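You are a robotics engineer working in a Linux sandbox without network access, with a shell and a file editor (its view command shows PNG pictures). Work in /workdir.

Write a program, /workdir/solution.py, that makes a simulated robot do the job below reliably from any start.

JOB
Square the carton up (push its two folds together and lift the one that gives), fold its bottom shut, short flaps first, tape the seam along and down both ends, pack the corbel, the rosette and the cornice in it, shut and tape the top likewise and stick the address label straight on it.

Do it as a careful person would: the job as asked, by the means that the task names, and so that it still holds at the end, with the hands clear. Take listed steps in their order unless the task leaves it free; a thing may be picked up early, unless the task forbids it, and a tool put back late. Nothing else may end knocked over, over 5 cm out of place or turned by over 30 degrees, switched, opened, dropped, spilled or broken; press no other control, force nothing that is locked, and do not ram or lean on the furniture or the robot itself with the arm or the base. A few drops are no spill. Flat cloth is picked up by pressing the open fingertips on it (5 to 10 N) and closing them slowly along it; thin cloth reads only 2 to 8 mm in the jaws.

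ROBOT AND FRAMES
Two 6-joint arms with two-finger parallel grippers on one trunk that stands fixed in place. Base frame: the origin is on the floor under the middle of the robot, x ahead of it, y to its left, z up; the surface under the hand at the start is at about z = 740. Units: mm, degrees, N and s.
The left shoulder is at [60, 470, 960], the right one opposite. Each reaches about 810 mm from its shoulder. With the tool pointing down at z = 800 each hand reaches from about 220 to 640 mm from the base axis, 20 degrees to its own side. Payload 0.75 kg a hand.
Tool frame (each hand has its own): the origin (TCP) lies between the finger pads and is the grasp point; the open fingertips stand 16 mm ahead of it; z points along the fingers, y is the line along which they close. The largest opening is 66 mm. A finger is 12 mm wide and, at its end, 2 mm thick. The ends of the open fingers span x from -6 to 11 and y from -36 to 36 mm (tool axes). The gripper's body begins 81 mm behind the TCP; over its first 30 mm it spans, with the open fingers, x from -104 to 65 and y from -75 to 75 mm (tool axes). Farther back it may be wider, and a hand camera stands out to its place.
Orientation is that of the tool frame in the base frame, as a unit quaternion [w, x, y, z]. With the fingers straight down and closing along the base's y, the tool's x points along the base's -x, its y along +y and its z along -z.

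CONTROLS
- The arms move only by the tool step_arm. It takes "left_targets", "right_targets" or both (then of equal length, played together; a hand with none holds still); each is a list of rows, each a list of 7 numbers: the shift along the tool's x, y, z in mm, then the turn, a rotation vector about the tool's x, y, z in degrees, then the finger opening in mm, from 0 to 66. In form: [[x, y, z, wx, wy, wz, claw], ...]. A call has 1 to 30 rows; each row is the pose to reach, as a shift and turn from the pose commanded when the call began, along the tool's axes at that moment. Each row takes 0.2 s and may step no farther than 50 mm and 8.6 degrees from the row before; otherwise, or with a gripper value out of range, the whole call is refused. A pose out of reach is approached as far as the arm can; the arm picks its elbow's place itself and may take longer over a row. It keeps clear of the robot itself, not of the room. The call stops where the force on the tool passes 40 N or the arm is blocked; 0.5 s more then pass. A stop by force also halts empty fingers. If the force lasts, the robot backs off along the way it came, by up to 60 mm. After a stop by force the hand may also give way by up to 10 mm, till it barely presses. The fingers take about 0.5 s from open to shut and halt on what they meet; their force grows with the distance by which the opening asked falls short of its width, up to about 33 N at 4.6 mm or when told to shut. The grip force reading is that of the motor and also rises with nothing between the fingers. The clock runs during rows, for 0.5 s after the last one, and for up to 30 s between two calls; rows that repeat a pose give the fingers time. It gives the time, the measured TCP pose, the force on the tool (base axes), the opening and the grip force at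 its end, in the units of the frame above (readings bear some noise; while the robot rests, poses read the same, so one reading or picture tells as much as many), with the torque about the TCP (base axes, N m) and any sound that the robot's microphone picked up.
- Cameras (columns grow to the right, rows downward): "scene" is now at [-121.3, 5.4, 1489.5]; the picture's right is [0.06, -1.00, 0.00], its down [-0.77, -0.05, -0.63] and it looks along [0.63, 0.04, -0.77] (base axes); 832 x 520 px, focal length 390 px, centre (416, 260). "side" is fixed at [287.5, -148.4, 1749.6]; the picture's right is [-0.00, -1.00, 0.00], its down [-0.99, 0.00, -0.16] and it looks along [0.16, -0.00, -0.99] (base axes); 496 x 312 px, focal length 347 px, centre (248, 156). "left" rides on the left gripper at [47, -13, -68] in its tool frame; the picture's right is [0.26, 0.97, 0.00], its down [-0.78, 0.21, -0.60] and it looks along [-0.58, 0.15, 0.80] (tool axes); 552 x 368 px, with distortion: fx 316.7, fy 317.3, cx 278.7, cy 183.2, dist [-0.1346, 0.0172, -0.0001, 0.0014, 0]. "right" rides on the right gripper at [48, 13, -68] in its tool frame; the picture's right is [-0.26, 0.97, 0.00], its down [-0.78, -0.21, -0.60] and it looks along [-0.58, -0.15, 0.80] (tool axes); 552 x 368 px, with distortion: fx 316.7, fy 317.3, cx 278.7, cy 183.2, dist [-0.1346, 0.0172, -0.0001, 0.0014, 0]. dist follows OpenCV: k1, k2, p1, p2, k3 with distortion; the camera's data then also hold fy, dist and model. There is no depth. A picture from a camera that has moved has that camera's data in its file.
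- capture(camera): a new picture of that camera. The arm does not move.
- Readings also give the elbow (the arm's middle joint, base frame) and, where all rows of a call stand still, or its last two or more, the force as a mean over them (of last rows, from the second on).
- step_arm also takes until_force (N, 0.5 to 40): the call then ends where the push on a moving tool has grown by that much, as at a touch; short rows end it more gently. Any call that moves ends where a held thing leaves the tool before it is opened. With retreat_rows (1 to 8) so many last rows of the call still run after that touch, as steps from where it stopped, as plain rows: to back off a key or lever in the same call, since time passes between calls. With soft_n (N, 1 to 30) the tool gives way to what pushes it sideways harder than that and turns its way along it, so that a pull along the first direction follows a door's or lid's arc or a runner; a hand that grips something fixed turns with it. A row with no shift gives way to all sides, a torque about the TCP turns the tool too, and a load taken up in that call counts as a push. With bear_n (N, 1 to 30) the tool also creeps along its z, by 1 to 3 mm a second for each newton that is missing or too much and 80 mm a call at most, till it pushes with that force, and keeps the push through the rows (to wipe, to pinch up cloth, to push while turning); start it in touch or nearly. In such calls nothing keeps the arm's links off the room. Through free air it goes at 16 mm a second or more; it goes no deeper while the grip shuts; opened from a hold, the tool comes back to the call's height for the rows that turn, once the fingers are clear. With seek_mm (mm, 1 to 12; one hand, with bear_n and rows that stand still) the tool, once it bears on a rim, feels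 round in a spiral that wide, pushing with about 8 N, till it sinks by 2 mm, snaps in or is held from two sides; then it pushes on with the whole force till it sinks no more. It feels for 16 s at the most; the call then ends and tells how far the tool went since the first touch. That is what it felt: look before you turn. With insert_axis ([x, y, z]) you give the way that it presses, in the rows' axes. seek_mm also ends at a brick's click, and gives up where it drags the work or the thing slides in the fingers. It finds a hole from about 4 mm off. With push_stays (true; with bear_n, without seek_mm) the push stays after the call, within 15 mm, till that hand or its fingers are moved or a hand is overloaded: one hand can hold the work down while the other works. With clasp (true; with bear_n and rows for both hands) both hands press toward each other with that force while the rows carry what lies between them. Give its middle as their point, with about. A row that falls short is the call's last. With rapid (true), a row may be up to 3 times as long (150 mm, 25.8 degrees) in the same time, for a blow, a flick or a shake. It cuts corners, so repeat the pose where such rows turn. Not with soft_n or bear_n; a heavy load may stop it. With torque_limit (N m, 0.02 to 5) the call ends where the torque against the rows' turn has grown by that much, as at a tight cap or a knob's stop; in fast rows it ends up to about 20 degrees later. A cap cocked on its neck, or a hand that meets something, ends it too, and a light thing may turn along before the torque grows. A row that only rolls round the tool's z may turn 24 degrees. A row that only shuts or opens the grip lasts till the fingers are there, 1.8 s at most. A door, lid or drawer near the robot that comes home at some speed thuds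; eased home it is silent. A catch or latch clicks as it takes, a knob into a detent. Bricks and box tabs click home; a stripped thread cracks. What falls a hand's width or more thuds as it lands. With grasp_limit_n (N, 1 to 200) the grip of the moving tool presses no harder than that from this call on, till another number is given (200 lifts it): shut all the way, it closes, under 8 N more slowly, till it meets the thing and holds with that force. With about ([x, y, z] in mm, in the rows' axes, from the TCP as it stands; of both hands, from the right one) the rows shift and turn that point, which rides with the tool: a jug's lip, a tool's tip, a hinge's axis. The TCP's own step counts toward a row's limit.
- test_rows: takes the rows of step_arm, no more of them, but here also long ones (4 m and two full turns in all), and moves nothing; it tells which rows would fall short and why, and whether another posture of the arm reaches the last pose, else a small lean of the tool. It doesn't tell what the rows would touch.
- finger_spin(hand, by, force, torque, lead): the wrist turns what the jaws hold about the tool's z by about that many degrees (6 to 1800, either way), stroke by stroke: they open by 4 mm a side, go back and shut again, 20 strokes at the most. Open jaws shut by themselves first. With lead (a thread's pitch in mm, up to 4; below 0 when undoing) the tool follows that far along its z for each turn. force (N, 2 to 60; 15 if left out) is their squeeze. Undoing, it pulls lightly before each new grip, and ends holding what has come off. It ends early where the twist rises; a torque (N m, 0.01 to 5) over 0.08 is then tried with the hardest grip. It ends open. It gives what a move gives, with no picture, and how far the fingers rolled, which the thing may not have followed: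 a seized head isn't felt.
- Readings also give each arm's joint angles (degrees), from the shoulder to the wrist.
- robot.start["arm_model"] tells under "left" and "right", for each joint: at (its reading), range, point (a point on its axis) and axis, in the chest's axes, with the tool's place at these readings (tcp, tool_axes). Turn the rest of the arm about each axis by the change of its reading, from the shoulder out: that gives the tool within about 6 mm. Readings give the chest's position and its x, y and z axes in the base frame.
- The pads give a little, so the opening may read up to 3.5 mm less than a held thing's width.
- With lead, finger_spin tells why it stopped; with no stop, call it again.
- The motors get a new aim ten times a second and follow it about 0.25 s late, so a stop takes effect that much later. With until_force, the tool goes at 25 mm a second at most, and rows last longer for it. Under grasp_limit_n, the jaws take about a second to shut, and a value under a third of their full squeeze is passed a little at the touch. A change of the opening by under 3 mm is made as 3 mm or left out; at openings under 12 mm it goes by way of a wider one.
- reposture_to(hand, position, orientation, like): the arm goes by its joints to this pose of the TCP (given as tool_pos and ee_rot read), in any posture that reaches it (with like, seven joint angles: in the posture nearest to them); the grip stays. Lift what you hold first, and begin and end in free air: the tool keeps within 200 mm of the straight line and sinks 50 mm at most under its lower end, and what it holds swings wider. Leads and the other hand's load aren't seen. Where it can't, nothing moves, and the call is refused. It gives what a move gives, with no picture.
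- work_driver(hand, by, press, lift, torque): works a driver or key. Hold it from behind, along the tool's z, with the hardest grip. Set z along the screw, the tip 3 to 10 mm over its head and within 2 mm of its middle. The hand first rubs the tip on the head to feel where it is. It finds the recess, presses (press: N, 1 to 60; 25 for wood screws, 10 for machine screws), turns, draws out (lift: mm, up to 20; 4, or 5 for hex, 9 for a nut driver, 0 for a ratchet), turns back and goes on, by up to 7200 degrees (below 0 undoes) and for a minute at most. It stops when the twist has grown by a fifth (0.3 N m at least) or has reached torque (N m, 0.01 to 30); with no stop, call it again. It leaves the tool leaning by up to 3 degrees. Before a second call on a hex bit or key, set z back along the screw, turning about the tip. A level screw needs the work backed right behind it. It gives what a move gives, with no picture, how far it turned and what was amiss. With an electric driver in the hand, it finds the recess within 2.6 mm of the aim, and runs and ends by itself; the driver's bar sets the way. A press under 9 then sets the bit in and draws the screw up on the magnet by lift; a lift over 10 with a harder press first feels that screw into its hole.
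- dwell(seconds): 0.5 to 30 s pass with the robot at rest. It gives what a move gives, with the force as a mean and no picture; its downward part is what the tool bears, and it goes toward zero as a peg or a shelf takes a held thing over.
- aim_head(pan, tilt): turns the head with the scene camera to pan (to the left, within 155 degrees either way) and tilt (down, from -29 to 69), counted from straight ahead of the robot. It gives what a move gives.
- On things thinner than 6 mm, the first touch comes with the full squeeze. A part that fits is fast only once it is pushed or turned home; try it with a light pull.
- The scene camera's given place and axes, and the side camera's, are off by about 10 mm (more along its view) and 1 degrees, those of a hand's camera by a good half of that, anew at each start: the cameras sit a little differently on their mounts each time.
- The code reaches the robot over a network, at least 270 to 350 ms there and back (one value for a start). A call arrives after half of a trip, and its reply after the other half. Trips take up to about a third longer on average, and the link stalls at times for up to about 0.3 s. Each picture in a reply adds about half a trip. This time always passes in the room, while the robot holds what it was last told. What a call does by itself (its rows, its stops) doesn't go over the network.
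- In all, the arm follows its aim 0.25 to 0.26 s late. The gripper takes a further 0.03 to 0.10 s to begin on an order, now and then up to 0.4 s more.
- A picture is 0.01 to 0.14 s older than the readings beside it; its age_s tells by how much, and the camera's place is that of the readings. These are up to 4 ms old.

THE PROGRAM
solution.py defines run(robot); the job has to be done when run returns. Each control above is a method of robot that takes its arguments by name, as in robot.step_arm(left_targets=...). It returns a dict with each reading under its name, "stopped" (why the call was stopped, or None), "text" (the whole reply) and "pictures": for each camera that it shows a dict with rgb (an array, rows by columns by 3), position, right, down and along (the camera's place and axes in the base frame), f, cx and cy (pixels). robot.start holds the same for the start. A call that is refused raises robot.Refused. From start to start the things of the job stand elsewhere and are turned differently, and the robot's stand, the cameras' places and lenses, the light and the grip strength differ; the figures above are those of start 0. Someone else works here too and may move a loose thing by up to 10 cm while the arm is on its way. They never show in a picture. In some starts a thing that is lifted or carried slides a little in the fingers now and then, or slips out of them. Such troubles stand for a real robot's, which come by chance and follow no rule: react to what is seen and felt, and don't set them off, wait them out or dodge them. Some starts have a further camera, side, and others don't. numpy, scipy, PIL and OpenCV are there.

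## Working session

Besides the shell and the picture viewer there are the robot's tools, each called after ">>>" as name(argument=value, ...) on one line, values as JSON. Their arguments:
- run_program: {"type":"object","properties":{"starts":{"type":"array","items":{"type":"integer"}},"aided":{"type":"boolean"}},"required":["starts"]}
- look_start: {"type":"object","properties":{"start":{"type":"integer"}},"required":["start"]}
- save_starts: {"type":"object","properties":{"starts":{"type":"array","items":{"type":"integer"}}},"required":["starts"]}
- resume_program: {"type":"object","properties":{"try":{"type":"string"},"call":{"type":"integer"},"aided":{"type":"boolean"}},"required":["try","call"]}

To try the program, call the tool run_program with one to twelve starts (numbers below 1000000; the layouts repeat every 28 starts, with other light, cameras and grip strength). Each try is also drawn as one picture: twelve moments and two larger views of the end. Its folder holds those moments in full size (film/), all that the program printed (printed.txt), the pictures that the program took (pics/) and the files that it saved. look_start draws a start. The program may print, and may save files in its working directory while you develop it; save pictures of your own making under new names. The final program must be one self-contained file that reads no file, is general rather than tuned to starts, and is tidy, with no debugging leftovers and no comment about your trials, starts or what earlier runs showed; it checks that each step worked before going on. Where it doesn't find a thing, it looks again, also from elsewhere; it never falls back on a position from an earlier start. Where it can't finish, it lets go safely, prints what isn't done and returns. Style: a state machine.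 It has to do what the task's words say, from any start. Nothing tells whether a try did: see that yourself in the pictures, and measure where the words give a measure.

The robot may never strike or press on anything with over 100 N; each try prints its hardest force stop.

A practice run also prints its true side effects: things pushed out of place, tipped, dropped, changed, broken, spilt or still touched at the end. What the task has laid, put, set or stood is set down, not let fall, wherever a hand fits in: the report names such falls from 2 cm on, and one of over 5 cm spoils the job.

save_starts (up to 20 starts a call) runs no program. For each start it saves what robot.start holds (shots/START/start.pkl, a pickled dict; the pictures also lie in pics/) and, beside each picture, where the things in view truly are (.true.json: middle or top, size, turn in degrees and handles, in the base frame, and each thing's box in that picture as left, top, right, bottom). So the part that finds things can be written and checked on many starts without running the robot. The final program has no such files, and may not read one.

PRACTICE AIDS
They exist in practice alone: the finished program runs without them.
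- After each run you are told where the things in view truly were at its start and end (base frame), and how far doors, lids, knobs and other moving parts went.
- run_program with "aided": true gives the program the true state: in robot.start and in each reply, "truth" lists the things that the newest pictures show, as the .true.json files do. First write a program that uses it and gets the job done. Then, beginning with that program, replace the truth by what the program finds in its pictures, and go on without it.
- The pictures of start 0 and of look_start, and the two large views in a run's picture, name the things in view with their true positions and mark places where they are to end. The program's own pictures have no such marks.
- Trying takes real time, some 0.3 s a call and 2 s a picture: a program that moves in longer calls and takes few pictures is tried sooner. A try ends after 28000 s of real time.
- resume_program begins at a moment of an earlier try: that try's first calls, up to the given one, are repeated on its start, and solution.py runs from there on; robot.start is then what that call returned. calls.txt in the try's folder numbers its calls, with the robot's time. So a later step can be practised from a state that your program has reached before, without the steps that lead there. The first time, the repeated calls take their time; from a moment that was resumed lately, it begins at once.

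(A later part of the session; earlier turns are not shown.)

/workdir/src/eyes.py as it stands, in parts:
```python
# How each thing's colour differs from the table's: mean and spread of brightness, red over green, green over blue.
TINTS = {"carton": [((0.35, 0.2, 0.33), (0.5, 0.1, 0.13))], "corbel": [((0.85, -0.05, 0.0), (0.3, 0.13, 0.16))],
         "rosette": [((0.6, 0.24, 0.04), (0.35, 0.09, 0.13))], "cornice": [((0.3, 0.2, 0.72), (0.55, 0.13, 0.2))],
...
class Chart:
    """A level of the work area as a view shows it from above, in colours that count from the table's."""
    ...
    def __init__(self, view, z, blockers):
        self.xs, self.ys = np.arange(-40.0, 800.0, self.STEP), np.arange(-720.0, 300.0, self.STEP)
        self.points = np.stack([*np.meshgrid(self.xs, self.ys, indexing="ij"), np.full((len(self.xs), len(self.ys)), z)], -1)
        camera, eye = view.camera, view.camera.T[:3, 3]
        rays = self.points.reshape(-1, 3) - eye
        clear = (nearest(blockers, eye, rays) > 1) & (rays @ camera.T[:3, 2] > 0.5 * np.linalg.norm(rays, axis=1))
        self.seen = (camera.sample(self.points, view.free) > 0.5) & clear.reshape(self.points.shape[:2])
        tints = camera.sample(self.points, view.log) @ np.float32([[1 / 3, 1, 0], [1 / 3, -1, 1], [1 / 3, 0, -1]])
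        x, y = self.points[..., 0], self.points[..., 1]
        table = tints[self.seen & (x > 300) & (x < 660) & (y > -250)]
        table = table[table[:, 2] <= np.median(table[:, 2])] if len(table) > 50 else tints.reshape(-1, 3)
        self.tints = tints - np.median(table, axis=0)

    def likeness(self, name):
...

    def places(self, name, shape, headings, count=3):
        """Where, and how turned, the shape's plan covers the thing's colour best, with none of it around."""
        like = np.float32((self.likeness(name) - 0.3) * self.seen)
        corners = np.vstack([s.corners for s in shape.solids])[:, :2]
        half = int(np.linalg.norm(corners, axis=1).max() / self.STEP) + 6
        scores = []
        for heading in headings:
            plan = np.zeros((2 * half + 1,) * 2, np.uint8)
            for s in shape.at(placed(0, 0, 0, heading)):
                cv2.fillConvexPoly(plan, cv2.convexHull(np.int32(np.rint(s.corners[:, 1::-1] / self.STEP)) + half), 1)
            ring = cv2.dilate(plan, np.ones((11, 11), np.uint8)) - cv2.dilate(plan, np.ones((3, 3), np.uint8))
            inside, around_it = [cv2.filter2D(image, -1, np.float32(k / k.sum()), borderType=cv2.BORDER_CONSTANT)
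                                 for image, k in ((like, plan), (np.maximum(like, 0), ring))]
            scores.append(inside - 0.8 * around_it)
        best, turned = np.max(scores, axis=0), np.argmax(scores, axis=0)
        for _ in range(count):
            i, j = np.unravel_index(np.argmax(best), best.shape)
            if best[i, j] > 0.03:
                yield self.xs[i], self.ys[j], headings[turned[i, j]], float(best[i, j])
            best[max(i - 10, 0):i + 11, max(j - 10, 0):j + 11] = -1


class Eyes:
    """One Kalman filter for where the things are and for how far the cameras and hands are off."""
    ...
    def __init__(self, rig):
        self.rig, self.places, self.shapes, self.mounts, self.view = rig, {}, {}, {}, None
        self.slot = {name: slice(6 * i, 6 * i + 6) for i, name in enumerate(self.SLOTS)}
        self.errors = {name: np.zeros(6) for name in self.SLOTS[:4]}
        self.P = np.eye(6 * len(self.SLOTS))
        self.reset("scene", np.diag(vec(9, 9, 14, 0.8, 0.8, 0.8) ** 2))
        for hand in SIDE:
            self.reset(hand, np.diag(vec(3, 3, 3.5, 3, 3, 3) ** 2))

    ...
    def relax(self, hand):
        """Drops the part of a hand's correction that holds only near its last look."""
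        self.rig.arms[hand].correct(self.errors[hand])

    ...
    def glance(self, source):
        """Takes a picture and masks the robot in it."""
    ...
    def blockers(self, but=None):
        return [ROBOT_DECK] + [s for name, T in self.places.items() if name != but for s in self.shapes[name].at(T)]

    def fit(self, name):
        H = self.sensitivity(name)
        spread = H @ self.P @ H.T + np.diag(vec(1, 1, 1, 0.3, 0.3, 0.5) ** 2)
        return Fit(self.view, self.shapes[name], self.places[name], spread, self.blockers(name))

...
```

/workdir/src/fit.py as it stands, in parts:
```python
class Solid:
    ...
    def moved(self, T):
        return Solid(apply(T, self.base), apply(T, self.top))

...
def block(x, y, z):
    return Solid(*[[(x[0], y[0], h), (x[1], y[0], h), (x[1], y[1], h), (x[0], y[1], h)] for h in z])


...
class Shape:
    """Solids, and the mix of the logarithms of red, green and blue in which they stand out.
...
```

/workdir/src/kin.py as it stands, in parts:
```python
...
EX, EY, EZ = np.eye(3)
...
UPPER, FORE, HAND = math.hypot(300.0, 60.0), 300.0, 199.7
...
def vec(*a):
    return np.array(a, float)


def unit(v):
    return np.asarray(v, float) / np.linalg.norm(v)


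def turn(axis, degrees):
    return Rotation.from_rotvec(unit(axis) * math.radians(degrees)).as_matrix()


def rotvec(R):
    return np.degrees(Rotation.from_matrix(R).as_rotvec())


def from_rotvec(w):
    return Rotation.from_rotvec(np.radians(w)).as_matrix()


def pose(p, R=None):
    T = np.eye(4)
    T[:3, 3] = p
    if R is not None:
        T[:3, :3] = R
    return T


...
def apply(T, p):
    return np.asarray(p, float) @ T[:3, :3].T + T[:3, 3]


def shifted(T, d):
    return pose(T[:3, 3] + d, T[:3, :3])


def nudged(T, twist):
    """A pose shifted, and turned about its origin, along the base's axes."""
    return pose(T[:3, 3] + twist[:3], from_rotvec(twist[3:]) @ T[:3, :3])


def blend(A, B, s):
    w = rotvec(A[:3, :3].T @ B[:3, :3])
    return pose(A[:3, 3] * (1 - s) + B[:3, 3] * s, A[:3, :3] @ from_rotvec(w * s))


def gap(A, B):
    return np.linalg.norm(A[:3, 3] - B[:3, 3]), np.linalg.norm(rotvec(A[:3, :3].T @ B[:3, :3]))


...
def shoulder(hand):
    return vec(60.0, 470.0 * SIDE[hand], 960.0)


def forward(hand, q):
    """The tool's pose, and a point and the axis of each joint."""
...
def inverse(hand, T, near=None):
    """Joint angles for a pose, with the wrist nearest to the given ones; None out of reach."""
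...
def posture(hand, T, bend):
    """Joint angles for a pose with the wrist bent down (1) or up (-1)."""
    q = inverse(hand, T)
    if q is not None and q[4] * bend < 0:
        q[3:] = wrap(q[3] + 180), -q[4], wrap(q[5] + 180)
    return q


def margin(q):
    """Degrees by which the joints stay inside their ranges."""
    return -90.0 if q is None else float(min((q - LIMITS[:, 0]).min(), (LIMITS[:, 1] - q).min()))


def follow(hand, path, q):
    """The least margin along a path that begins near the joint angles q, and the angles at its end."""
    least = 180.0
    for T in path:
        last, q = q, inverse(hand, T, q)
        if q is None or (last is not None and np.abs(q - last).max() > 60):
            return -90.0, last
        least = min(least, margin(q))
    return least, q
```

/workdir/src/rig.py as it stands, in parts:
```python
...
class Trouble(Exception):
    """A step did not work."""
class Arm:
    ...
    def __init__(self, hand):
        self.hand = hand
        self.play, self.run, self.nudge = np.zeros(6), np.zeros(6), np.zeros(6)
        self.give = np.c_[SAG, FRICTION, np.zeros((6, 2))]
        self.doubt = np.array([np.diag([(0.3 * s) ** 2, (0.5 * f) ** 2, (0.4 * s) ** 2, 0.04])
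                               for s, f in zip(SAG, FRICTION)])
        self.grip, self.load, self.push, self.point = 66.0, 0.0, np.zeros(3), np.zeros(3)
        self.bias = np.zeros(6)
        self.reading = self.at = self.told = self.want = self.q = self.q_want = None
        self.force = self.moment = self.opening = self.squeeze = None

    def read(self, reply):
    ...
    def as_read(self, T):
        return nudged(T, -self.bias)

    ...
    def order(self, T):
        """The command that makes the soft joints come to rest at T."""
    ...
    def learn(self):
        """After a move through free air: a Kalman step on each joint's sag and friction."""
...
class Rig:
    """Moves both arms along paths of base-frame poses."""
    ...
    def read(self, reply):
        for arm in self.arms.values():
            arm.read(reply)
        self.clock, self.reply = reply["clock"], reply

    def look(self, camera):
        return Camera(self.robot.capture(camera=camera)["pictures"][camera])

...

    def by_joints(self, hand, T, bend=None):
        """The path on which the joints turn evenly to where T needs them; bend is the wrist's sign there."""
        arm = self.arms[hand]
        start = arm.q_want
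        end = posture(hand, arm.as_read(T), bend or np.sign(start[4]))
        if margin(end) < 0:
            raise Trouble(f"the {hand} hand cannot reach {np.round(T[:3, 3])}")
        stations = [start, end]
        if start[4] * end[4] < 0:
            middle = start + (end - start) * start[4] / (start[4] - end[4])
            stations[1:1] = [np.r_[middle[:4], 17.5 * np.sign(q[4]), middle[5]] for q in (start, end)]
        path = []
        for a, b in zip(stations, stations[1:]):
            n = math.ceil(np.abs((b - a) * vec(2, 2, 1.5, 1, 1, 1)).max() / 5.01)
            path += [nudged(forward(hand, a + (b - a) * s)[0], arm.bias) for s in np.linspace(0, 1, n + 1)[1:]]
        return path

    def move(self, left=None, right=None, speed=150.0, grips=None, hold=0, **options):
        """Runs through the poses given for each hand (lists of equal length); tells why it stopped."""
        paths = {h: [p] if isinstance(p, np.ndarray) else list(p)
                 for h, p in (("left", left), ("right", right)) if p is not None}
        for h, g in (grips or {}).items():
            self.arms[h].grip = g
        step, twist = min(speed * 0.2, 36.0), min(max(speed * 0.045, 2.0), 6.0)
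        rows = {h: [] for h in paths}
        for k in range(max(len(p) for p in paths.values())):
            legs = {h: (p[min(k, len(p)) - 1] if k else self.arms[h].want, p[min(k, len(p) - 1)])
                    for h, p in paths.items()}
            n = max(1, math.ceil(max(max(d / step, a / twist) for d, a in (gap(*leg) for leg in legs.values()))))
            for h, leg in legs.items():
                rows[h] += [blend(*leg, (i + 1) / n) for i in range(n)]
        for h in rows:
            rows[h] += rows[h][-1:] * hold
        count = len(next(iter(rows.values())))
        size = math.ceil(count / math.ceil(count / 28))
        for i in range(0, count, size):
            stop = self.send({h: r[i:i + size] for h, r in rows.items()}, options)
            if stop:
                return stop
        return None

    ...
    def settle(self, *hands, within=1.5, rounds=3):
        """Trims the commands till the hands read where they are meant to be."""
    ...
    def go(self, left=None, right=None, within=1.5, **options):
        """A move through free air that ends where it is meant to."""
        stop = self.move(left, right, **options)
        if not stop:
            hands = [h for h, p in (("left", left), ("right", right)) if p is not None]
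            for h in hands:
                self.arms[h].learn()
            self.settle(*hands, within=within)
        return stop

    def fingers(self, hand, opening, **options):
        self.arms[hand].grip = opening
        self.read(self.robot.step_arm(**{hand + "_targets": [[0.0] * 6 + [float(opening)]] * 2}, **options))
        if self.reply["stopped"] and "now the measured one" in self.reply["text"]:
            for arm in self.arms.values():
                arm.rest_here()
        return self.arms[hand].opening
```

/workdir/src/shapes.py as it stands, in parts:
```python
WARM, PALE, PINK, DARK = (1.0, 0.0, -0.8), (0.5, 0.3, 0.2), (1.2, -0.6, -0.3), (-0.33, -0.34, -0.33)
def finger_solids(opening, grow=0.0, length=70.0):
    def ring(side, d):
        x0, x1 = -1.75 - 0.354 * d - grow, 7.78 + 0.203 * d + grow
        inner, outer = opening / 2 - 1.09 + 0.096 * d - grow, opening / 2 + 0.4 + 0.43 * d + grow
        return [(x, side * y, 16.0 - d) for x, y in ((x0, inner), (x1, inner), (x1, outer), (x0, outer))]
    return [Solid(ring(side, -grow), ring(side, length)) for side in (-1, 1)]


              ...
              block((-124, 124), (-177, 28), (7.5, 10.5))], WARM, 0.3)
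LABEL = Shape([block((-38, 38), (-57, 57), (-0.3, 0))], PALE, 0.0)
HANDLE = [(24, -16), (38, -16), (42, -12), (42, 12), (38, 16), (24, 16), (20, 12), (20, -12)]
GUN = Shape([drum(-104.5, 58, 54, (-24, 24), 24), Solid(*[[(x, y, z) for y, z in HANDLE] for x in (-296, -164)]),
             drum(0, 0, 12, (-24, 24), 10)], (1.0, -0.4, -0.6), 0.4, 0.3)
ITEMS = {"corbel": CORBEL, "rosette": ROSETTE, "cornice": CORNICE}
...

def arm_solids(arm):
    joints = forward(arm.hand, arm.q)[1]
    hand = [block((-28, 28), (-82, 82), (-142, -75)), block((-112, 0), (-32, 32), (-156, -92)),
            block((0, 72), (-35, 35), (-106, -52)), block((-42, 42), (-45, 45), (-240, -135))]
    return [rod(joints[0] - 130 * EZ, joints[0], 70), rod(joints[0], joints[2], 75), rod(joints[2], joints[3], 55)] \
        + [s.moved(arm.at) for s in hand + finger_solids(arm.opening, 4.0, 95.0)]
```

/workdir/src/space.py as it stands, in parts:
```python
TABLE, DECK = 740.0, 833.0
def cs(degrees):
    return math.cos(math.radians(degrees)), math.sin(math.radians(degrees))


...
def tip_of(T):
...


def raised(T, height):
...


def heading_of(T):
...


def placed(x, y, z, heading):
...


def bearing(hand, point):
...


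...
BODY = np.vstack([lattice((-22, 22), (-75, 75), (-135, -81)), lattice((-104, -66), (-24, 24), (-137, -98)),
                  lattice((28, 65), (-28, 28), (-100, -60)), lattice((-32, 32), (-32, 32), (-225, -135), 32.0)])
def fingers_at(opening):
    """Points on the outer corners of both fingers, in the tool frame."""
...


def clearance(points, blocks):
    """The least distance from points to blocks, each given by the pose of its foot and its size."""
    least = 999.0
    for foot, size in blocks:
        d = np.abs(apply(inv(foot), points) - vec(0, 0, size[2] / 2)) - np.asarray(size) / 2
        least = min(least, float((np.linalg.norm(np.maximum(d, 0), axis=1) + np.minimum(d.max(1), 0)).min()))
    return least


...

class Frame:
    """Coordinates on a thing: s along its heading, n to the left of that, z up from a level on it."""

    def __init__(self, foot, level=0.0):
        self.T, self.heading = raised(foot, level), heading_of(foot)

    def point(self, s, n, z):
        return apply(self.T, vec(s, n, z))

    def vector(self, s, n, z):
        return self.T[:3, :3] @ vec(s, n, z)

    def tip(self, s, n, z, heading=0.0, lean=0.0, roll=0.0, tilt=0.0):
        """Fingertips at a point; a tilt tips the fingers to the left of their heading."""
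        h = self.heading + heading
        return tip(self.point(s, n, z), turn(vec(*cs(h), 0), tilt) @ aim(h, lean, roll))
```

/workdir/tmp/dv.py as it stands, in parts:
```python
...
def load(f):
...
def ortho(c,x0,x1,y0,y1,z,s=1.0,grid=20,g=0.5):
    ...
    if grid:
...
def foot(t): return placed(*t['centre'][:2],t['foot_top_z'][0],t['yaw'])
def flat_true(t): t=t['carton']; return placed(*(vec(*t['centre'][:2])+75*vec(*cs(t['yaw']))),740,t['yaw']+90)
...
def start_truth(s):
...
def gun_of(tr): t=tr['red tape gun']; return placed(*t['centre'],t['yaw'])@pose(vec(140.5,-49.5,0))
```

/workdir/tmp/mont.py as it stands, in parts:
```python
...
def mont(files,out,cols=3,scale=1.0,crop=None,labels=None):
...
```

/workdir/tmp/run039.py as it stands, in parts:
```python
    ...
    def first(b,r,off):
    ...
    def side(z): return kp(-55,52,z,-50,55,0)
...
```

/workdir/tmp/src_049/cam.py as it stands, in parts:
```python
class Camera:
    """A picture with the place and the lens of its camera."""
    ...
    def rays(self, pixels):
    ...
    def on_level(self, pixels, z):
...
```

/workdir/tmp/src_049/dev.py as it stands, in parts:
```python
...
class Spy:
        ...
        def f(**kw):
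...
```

```bash
cd /workdir; python3 - <<'P'
import re
s=open('src/eyes.py').read()
s=s.replace('"carton": [((0.35, 0.2, 0.33), (0.5, 0.1, 0.13))]','"carton": [((0.35, 0.22, 0.38), (0.5, 0.12, 0.17))]')
s=s.replace('''        table = table[table[:, 2] <= np.median(table[:, 2])] if len(table) > 50 else tints.reshape(-1, 3)
        self.tints = tints - np.median(table, axis=0)
''','''        table = table if len(table) > 50 else tints.reshape(-1, 3)
        usual = np.median(table[table[:, 2] <= np.percentile(table[:, 2], 40)], axis=0)
        for _ in range(4):
            usual = np.average(table, 0, np.exp(-0.5 * (((table - usual) / (0.4, 0.08, 0.1)) ** 2).sum(1)) + 1e-12)
        self.tints = tints - usual
''')
s=s.replace('vec(9, 9, 14, 0.8, 0.8, 0.8)','vec(9, 9, 14, 1.0, 1.0, 1.0)')
open('src/eyes.py','w').write(s)
P
cat > mk.sh <<'E'
#!/bin/bash
# experiment build: library + job + dev harness + stdin
cd /workdir; cat src/kin.py src/cam.py src/space.py src/fit.py src/shapes.py src/rig.py src/eyes.py src/ways.py src/job.py src/dev.py - > solution.py; python3 -m py_compile solution.py
E
ls tmp/*.py | tr '\n' ' '; cd tmp; cat > e1.py <<'P'
from dv import *
c=load('/workdir/shots/0/pics/000_scene.png')
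for px in ((412,200),(575,203),(180,200),(326,203)): print(px,c.on_level([px],740))
for px in ((412,84),(577,86)):
    d=c.rays([px])[0]; print([ (c.T[:3,3]+d*(x-c.T[0,3])/d[0]) for x in (710,760)])
t=start_truth(0); print(list(t))
for s in range(28):
    t=start_truth(s); f=flat_true(t); g=gun_of(t); l=t['address label']['centre']
    print(s,'flat',f[:2,3].round(),round(heading_of(f)),'gun',g[:2,3].round(),round(heading_of(g)),'label',l[:2],t['address label']['yaw'],*[(n[:3],*map(int,t[n]['centre'][:2]),int(t[n]['yaw'])) for n in ITEMS if n in t], 'side' if glob.glob(f'/workdir/shots/{s}/pics/*side.png') else '')
P
python3 e1.py
```

```text
tmp/c1.py tmp/dry.py tmp/dv.py tmp/g1.py tmp/g2.py tmp/g3.py tmp/geo.py tmp/hd.py tmp/jl.py tmp/k1.py tmp/kp.py tmp/kp2.py tmp/lay.py tmp/mont.py tmp/run.py tmp/run033.py tmp/run039.py tmp/run041.py tmp/run043.py tmp/run046.py tmp/summ.py tmp/t.py tmp/t1.py tmp/t2.py tmp/t3.py tmp/t4.py (412, 200) [[708.4  67.6 740. ]]
(575, 203) [[ 724.8 -391.8  740. ]]
(180, 200) [[667.  724.9 740. ]]
(326, 203) [[680.7 308.7 740. ]]
[array([ 710. ,   65.4, 1074.7]), array([ 760. ,   69. , 1049.8])]
[array([ 710. , -286.6, 1081.4]), array([ 760. , -304.2, 1056.8])]
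['carton', 'corbel', 'carton inside', 'rosette', 'cornice', 'address label', 'carton back bottom flap', 'carton back wall', 'carton back top flap', 'carton front bottom flap', 'carton left bottom flap', 'carton left wall', 'red tape gun', 'carton front top flap', 'carton left top flap', 'label feeder']
0 flat [ 440. -265.] 0 gun [ 590. -616.] 2 label [635.0, -415.0] -90.0 ('cor', 402, -53, 178) ('ros', 329, 88, 141) ('cor', 544, 94, 46) sideTraceback (most recent call last):
  File "/workdir/tmp/e1.py", line 8, in <module>
    t=start_truth(s); f=flat_true(t); g=gun_of(t); l=t['address label']['centre']
                                        ~~~~~~^^^
  File "/workdir/tmp/dv.py", line 57, in gun_of
    def gun_of(tr): t=tr['red tape gun']; return placed(*t['centre'],t['yaw'])@pose(vec(140.5,-49.5,0))
                      ~~^^^^^^^^^^^^^^^^
KeyError: 'red tape gun'
```

```bash
cd /workdir/tmp; cat > e1.py <<'P'
from dv import *
class A: pass
def startrig(s):
    st=pickle.load(open(f'/workdir/shots/{s}/start.pkl','rb'))
    r=A(); r.start=st; r.capture=lambda camera: dict(pictures=st['pictures'])
    return Rig(r),st
if __name__=='__main__':
  for s in range(28):
    t=start_truth(s); f=flat_true(t); g=gun_of(t) if 'red tape gun' in t else np.eye(4); l=t.get('address label',dict(centre=[0,0]))['centre']
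    rig,st=startrig(s); e=Eyes(rig); e.glance('scene')
    ch=Chart(e.view,740,[ROBOT_DECK])
    m=ch.seen&(ch.points[...,1]>-640)&(ch.points[...,1]<280)
    b=ch.tints[...,0]; d=np.where(m[6:]&m[:-6],b[6:]-b[:-6],np.nan)
    import warnings; warnings.simplefilter('ignore')
    prof=np.nan_to_num(np.nanpercentile(d,35,axis=1))*((~np.isnan(d)).sum(1)>40); xs=ch.xs[3:-3]; k=(xs>215)&(xs<400); i=np.argmax(np.convolve(prof,np.ones(5)/5,'same')*k)
    print(s,'flat',f[:2,3].round().astype(int),round(heading_of(f)),'gun',g[:2,3].round().astype(int),round(heading_of(g)),'label',*map(int,l[:2]),*[(*map(int,t[n]['centre'][:2]),int(t[n]['yaw'])) for n in ITEMS if n in t], 'S' if 'side' in st['pictures'] else '', 'edge',xs[i],prof[i].round(2))
P
python3 e1.py
```

```text
0 flat [ 440 -265] 0 gun [ 590 -616] 2 label 635 -415 (402, -53, 178) (329, 88, 141) (544, 94, 46) S edge 252.0 0.04
1 flat [ 490 -215] 0 gun [0 0] 0 label 685 -365 (469, 24, 97) (401, 153, 155) (613, 31, -149) S edge 288.0 1.39
2 flat [ 420 -216] -8 gun [ 524 -550] -2 label 631 -391 (248, 121, 62) (432, 38, -77) (598, -45, -84) S edge 312.0 0.03
3 flat [ 413 -273] 1 gun [ 548 -591] 2 label 589 -370 (264, -5, -118) (456, -22, -55) (368, 100, -101) S edge 296.0 0.05
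4 flat [ 304 -242] -6 gun [0 0] 0 label 614 -449 (574, -78, 24) (258, 95, -159) (452, 85, -101) S edge 296.0 0.04Traceback (most recent call last):
  File "/workdir/tmp/e1.py", line 9, in <module>
    t=start_truth(s); f=flat_true(t); g=gun_of(t) if 'red tape gun' in t else np.eye(4); l=t.get('address label',dict(centre=[0,0]))['centre']
                        ~~~~~~~~~^^^
  File "/workdir/tmp/dv.py", line 41, in flat_true
    def flat_true(t): t=t['carton']; return placed(*(vec(*t['centre'][:2])+75*vec(*cs(t['yaw']))),740,t['yaw']+90)
                        ~^^^^^^^^^^
KeyError: 'carton'
```

```bash
cd /workdir/tmp; cat t4.py | head -40; grep -n "def start_truth" -A6 t*.py | head; cat > e2.py <<'P'
from e1 import *
ims=[]
for s in (0,15,1,22,2,26):
    rig,st=startrig(s); c=Camera(st['pictures']['scene']); ims.append(ortho(c,150,450,-700,400,740,2.0,50,0.4))
mont(ims,'m1.png',2,1.0,labels=list(map(str,(0,15,1,22,2,26))))
P
python3 e2.py
```

```text
from dv import *
class FR:
    def __init__(s,st): s.start=st
_pl=Chart.places
def pl(self,*a,**k):
    r=list(_pl(self,*a,**k)); print('   ',a[0],[(int(x),int(y),h,round(s,2)) for x,y,h,s in r],end=''); return r
Chart.places=pl
_f=Eyes.fit
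def ff(self,n): f=_f(self,n); print(' q',round(f.quality,2),round(f.count)); return f
Eyes.fit=ff
for s in (1,2,4,5,12,16,17):
    st=pickle.load(open(f'../shots/{s}/start.pkl','rb')); rig=Rig(FR(st)); rig.look=lambda c:Camera(st['pictures'][c]); E=Eyes(rig); tr=start_truth(s)
    E.glance('scene'); print(s)
    for nm,S,z,hs,tu in (('carton',FLAT,TABLE,range(-45,50,5),(0,)),('gun',GUN,769,range(0,360,10),(0,)),('cornice',CORNICE,TABLE,range(0,180,12),(0,180)),('rosette',ROSETTE,TABLE,range(0,90,15),(0,)),('corbel',CORBEL,TABLE,range(0,180,12),(0,180)),('label',LABEL,815,range(-135,-40,10),(0,))):
        E.search(nm,S,z,hs,tu)
```

View /workdir/tmp/m1.png

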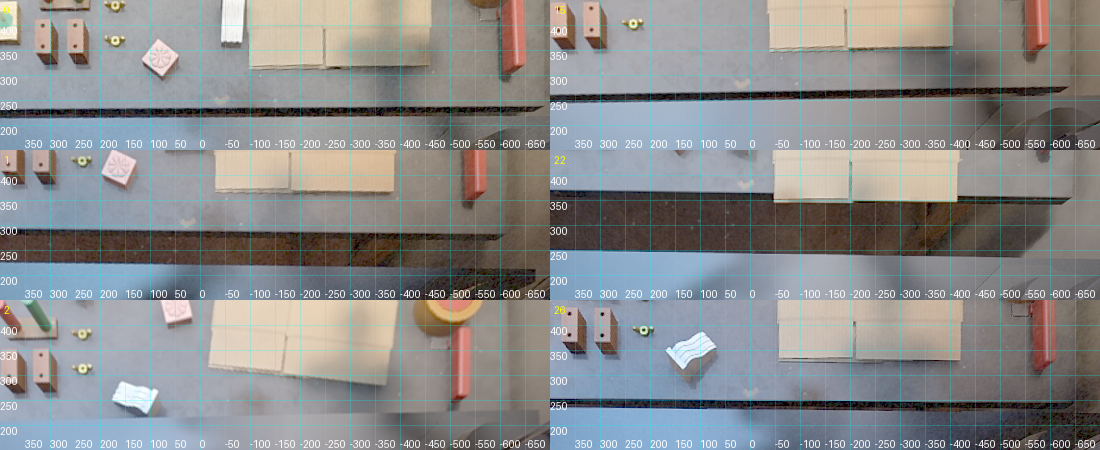

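```bash
cd /workdir; df -h . | tail -1; python3 - <<'P'
s=open('src/space.py').read()
a=s.index('def clearance'); b=s.index('class Frame')
s=s[:a]+'''def clearance(points, solids):
    """For each set of points, its least distance from the solids."""
    return np.min([(points @ s.normals.T - s.offsets).max(-1).min(-1) for s in solids], axis=0)


def swing(angle, radius, off):
    """How far inward of its hinge and how high a point is that stands off the outer face of a folding flap."""
    c, s = cs(angle)
    return radius * s - off * c, radius * c + off * s


'''+s[b:]
s=s.replace('''        self.T, self.heading = raised(foot, level), heading_of(foot)
''','''        self.heading = heading_of(foot)
        self.T = placed(*(foot[:3, 3] + level * EZ), self.heading)
''')
open('src/space.py','w').write(s)

s=open('src/kin.py').read()
a=s.index('def follow')
s=s[:a]+'''def follow(hand, path, q):
    """The least margin from the joints' limits and from a straight wrist along a path, and the angles on it."""
    least, angles = 180.0, [q]
    for T in path:
        q = inverse(hand, T, q)
        if q is None or np.abs(q - angles[-1]).max() > 60 or q[4] * angles[-1][4] < 0:
            return -90.0, angles
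        least = min(least, margin(q), abs(q[4]) - 10.0)
        angles.append(q)
    return least, angles


def dense(path, step=20.0, twist=6.0):
    """The poses along a path, without its first."""
    poses = []
    for A, B in zip(path, path[1:]):
        d, a = gap(A, B)
        poses += [blend(A, B, s) for s in np.linspace(0, 1, max(1, math.ceil(max(d / step, a / twist))) + 1)[1:]]
    return poses
'''
open('src/kin.py','w').write(s)

s=open('src/rig.py').read()
a=s.index('    def by_joints'); b=s.index('    def move(')
s=s[:a]+s[b:]
s=s.replace('''        self.bias = np.zeros(6)
''','''        self.bias, self.cargo = np.zeros(6), np.zeros((0, 3))
''')
s=s.replace('''    def fingers(self''','''    def touch(self, hand, T, push, reach=12.0):
        """Goes to T and on along the push till the tool stops following; then it bears there with that push."""
        arm, way = self.arms[hand], unit(push)
        arm.push = np.asarray(push, float)
        for beyond in np.arange(0.0, reach + 0.1, 3.0):
            if self.move(**{hand: shifted(T, beyond * way)}, speed=40, hold=1):
                return True
            lag = (arm.want[:3, 3] - arm.at[:3, 3]) @ way
            if lag > 1.5:
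                play = arm.play.copy()
                arm.order(shifted(arm.want, -lag * way))
                arm.play = play
                self.move(**{hand: arm.want})
                return True
        return False

    def fingers(self''')
open('src/rig.py','w').write(s)

s=open('src/shapes.py').read()
s=s.replace('''LABEL = Shape([block((-38, 38), (-57, 57), (-0.3, 0))], PALE, 0.0)
''','''LABEL = Shape([block((-38, 38), (-57, 57), (-0.3, 0))], PALE, 0.0)
FEEDER = block((-62, 62), (-36, 88), (-75, -2))
''')
open('src/shapes.py','w').write(s)

s=open('src/eyes.py').read()
s=s.replace('''    def places(self, name''','''    def near_edge(self):
        """Where the table begins: a step in brightness all along it, or else under the robot's deck."""
        seen = self.seen[6:] & self.seen[:-6] & (self.ys > -600)
        step = self.tints[6:, :, 0] - self.tints[:-6, :, 0]
        rise = [np.percentile(s[k], 35) if k.sum() > 40 and x < 420 else 0.0 for x, s, k in zip(self.xs[3:], step, seen)]
        return self.xs[3 + np.argmax(np.convolve(rise, np.ones(5), "same"))] if max(rise) > 0.35 else 190.0

    def places(self, name''')
open('src/eyes.py','w').write(s)
P
grep -n "label feeder" -A12 shots/0/pics/000_scene.true.json | tr -d ' \n' | cut -c1-300; echo; python3 - <<'P'
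import json
for t in json.load(open('/workdir/shots/0/pics/000_scene.true.json'))['things']:
    if 'label' in t['name'] or 'inside' in t['name']: print(t)
P
cat > src/ways.py <<'E'


def by_joints(arm, start, end):
    """The path on which the joints turn evenly from one posture to another."""
    stations = [start, end]
    if start[4] * end[4] < 0:
        middle = start + (end - start) * start[4] / (start[4] - end[4])
        stations[1:1] = [np.r_[middle[:4], 17.5 * np.sign(q[4]), middle[5]] for q in (start, end)]
    path = []
    for a, b in zip(stations, stations[1:]):
        n = math.ceil(np.abs((b - a) * vec(2, 2, 1.5, 1, 1, 1)).max() / 5.01 + 1e-6)
        path += [nudged(forward(arm.hand, a + (b - a) * s)[0], arm.bias) for s in np.linspace(0, 1, n + 1)[1:]]
    return path


def around(hand, A, B):
    """The two level paths round the shoulder on which the tool turns about the vertical, and little else."""
    S, M = shoulder(hand), B[:3, :3] @ A[:3, :3].T
    yaw = math.degrees(math.atan2(M[1, 0] - M[0, 1], M[0, 0] + M[1, 1]))
    rest = rotvec(turn(EZ, -yaw) @ M)
    ends = [vec(np.hypot(*(T[:2, 3] - S[:2])), bearing(hand, T[:3, 3]), T[2, 3]) for T in (A, B)]
    for yaw in (yaw, yaw - math.copysign(360, yaw)):
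        path, steps = [], max(gap(A, B)[0] / 28, abs(yaw) / 5.8, np.linalg.norm(rest) / 5.8, 1)
        for u in np.linspace(0, 1, math.ceil(steps) + 1)[1:]:
            r, a, z = ends[0] * (1 - u) + ends[1] * u
            path.append(pose(vec(*(S[:2] + r * vec(*cs(a))), z), turn(EZ, yaw * u) @ from_rotvec(rest * u) @ A[:3, :3]))
        yield path


def stretch(arm, T):
    """How far the wrist is from the shoulder."""
    T = arm.as_read(T)
    return np.linalg.norm(T[:3, 3] - HAND * T[:3, 2] - shoulder(arm.hand))


def at_ease(arm, T):
    """Whether the arm reaches T with its wrist bent down and with room to give."""
    if stretch(arm, T) > 590:
        return False
    q = posture(arm.hand, arm.as_read(T), 1)
    return margin(q) > 6 and q[4] > 18


def lifted(arm, T, height):
    """A pose raised, and drawn toward the shoulder where the arm would else be too short."""
    T = raised(T, height)
    wrist = T[:3, 3] - HAND * T[:3, 2] - shoulder(arm.hand)
    over = math.hypot(*wrist[:2]) - math.sqrt(max(580 ** 2 - wrist[2] ** 2, 1))
    return shifted(T, -max(over, 0) * unit(wrist * (1, 1, 0))) if height > 0 else T


class Ways:
    """Takes a hand through free air, round the room, the things that the eyes know of and the other arm."""

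    def __init__(self, rig, eyes):
        self.rig, self.eyes, self.edge, self.back = rig, eyes, 190.0, 655.0

    def obstacles(self, hand, but=None):
        room = [block((self.edge, 1100), (-800, 1100), (500, TABLE)), block((-200, -90), (-70, 70), (800, 1600)),
                block((self.back, 1100), (-320, 1100), (TABLE, TABLE + 340)), block((-200, 1100), (-900, -700), (0, 2000)),
                block((self.edge + 90, 1100), (270, 1100), (TABLE, TABLE + 70))]
        return room + self.eyes.blockers(but) + arm_solids(self.rig.other(hand), 0.0)

    def room(self, hand, poses, opening, solids, fingers=True):
        """The distance of the hand and what it holds from the solids at each pose."""
        points = np.vstack([BODY, fingers_at(opening), self.rig.arms[hand].cargo]) if fingers else BODY
        return clearance(np.array([apply(T, points) for T in poses]), solids)

    def routes(self, arm, T, end):
        """Paths from where the arm is to the posture end at T, the low ones first."""
        hand, heights = arm.hand, [tip_of(P)[2] for P in (arm.want, T)]
        for lift in (0, 45, 90, 150, 220):
            A, B = (lifted(arm, P, max(heights) + lift - z) for P, z in zip((arm.want, T), heights))
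            up, down = dense([arm.want, A], 28), dense([T, B], 28)
            (m0, rise), (m1, fall) = (follow(hand, map(arm.as_read, p), q) for p, q in ((up, arm.q_want), (down, end)))
            if min(m0, m1) > 0:
                for path in around(hand, A, B):
                    least, angles = follow(hand, map(arm.as_read, path), rise[-1])
                    if least > 2 and np.abs(angles[-1] - fall[-1]).max() < 1:
                        yield up + path + down[-2::-1] + [T]
                yield up + by_joints(arm, rise[-1], fall[-1]) + down[-2::-1] + [T]

    def transit(self, hand, T, then=(), grip=None, speed=170.0, within=1.5):
        """Goes to T, in a posture in which the hand can go on through the poses then."""
        arm = self.rig.arms[hand]
        self.eyes.relax(hand)
        opening, solids, onward = max(arm.opening, grip or 0), self.obstacles(hand), dense([T, *then])
        ends = [q for q in (posture(hand, arm.as_read(T), bend) for bend in (1, -1)) if margin(q) > 0]
        ease = [min(follow(hand, map(arm.as_read, [T] + onward), q)[0], 8) + 0.01 * (q[4] * arm.q_want[4] > 0) for q in ends]
        if not ends or max(ease) < 0:
            raise Trouble(f"the {hand} hand cannot reach {np.round(tip_of(T))}")
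        best, way = -np.inf, None
        for path in self.routes(arm, T, ends[int(np.argmax(ease))]):
            path = [arm.want] + path
            room = self.room(hand, path, opening, solids)
            run = np.cumsum([0] + [np.dot(gap(A, B), (1, 2)) for A, B in zip(path, path[1:])])
            spare = (room - np.minimum(32, np.minimum(room[0] + 0.15 * run, room[-1] + 0.15 * (run[-1] - run)))).min()
            if spare > best + 3:
                best, way = spare, path[1:]
            if best > -8:
                break
        if best < -26:
            raise Trouble(f"there is no free way for the {hand} hand")
        self.rig.go(**{hand: way}, speed=speed, within=within, grips={} if grip is None else {hand: grip})
E
python3 - <<'P'
s=open('/workdir/src/rig.py').read()
s=s.replace('''    def look(self, camera):''','''    def other(self, hand):
        return self.right if hand == "left" else self.left

    def look(self, camera):''')
s=s.replace('''        stop = self.move(left, right, **options)
        if not stop:
            hands = [h for h, p in (("left", left), ("right", right)) if p is not None]
            for h in hands:
                self.arms[h].learn()
            self.settle(*hands, within=within)
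        return stop
''','''        stop = self.move(left, right, **options)
        if stop:
            raise Trouble(f"a move was stopped: {stop}")
        hands = [h for h, p in (("left", left), ("right", right)) if p is not None]
        for h in hands:
            self.arms[h].learn()
        self.settle(*hands, within=within)
''')
open('/workdir/src/rig.py','w').write(s)
s=open('/workdir/src/shapes.py').read()
a=s.index('def arm_solids')
s=s[:a]+'''def arm_solids(arm, grow=7.0):
    joints = forward(arm.hand, arm.q)[1]
    boxes = (((-22, 22), (-75, 75), (-135, -81)), ((-105, 0), (-25, 25), (-149, -98)),
             ((0, 65), (-28, 28), (-100, -59)), ((-35, 35), (-38, 38), (-233, -135)))
    hand = [block(*[(a - grow, b + grow) for a, b in box]) for box in boxes] + finger_solids(arm.opening, 0.6 * grow, 95.0)
    return [rod(joints[0] - 130 * EZ, joints[0], 63 + grow), rod(joints[0], joints[2], 68 + grow),
            rod(joints[2], joints[3], 48 + grow)] + [s.moved(arm.at) for s in hand]
'''
open('/workdir/src/shapes.py','w').write(s)
P
```

```text
/dev/vda        252G  2.2G   79G   3% /
1:{"time_s":0.0,"things":[{"name":"carton","centre":[440.0,-190.0,742.0],"size":[210.0,96.0,4.0],"yaw":-90.0,"tilt":0,"foot_top_z":[740.0,743.0]},{"name":"corbel","centre":[402.0,-53.0,765.0],"size":[85.0,48.0,50.0],"yaw":178.0,"tilt":0,"foot_top_z":[740.0,790.0],"box":[449,266,472,310]},{"name":"ca

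{'name': 'carton inside', 'top': [398.0, -190.0, 818.0], 'size': [198.0, 138.0], 'yaw': -90.0}
{'name': 'address label', 'centre': [635.0, -415.0, 815.0], 'size': [76.0, 114.0, 0.0], 'yaw': -90.0, 'tilt': 0, 'foot_top_z': [814.0, 816.0], 'box': [584, 192, 626, 224]}
{'name': 'label feeder', 'centre': [661.0, -415.0, 777.0], 'size': [120.0, 118.0, 75.0], 'yaw': -90.0, 'tilt': 0, 'foot_top_z': [740.0, 815.0], 'box': [566, 185, 630, 235]}
```

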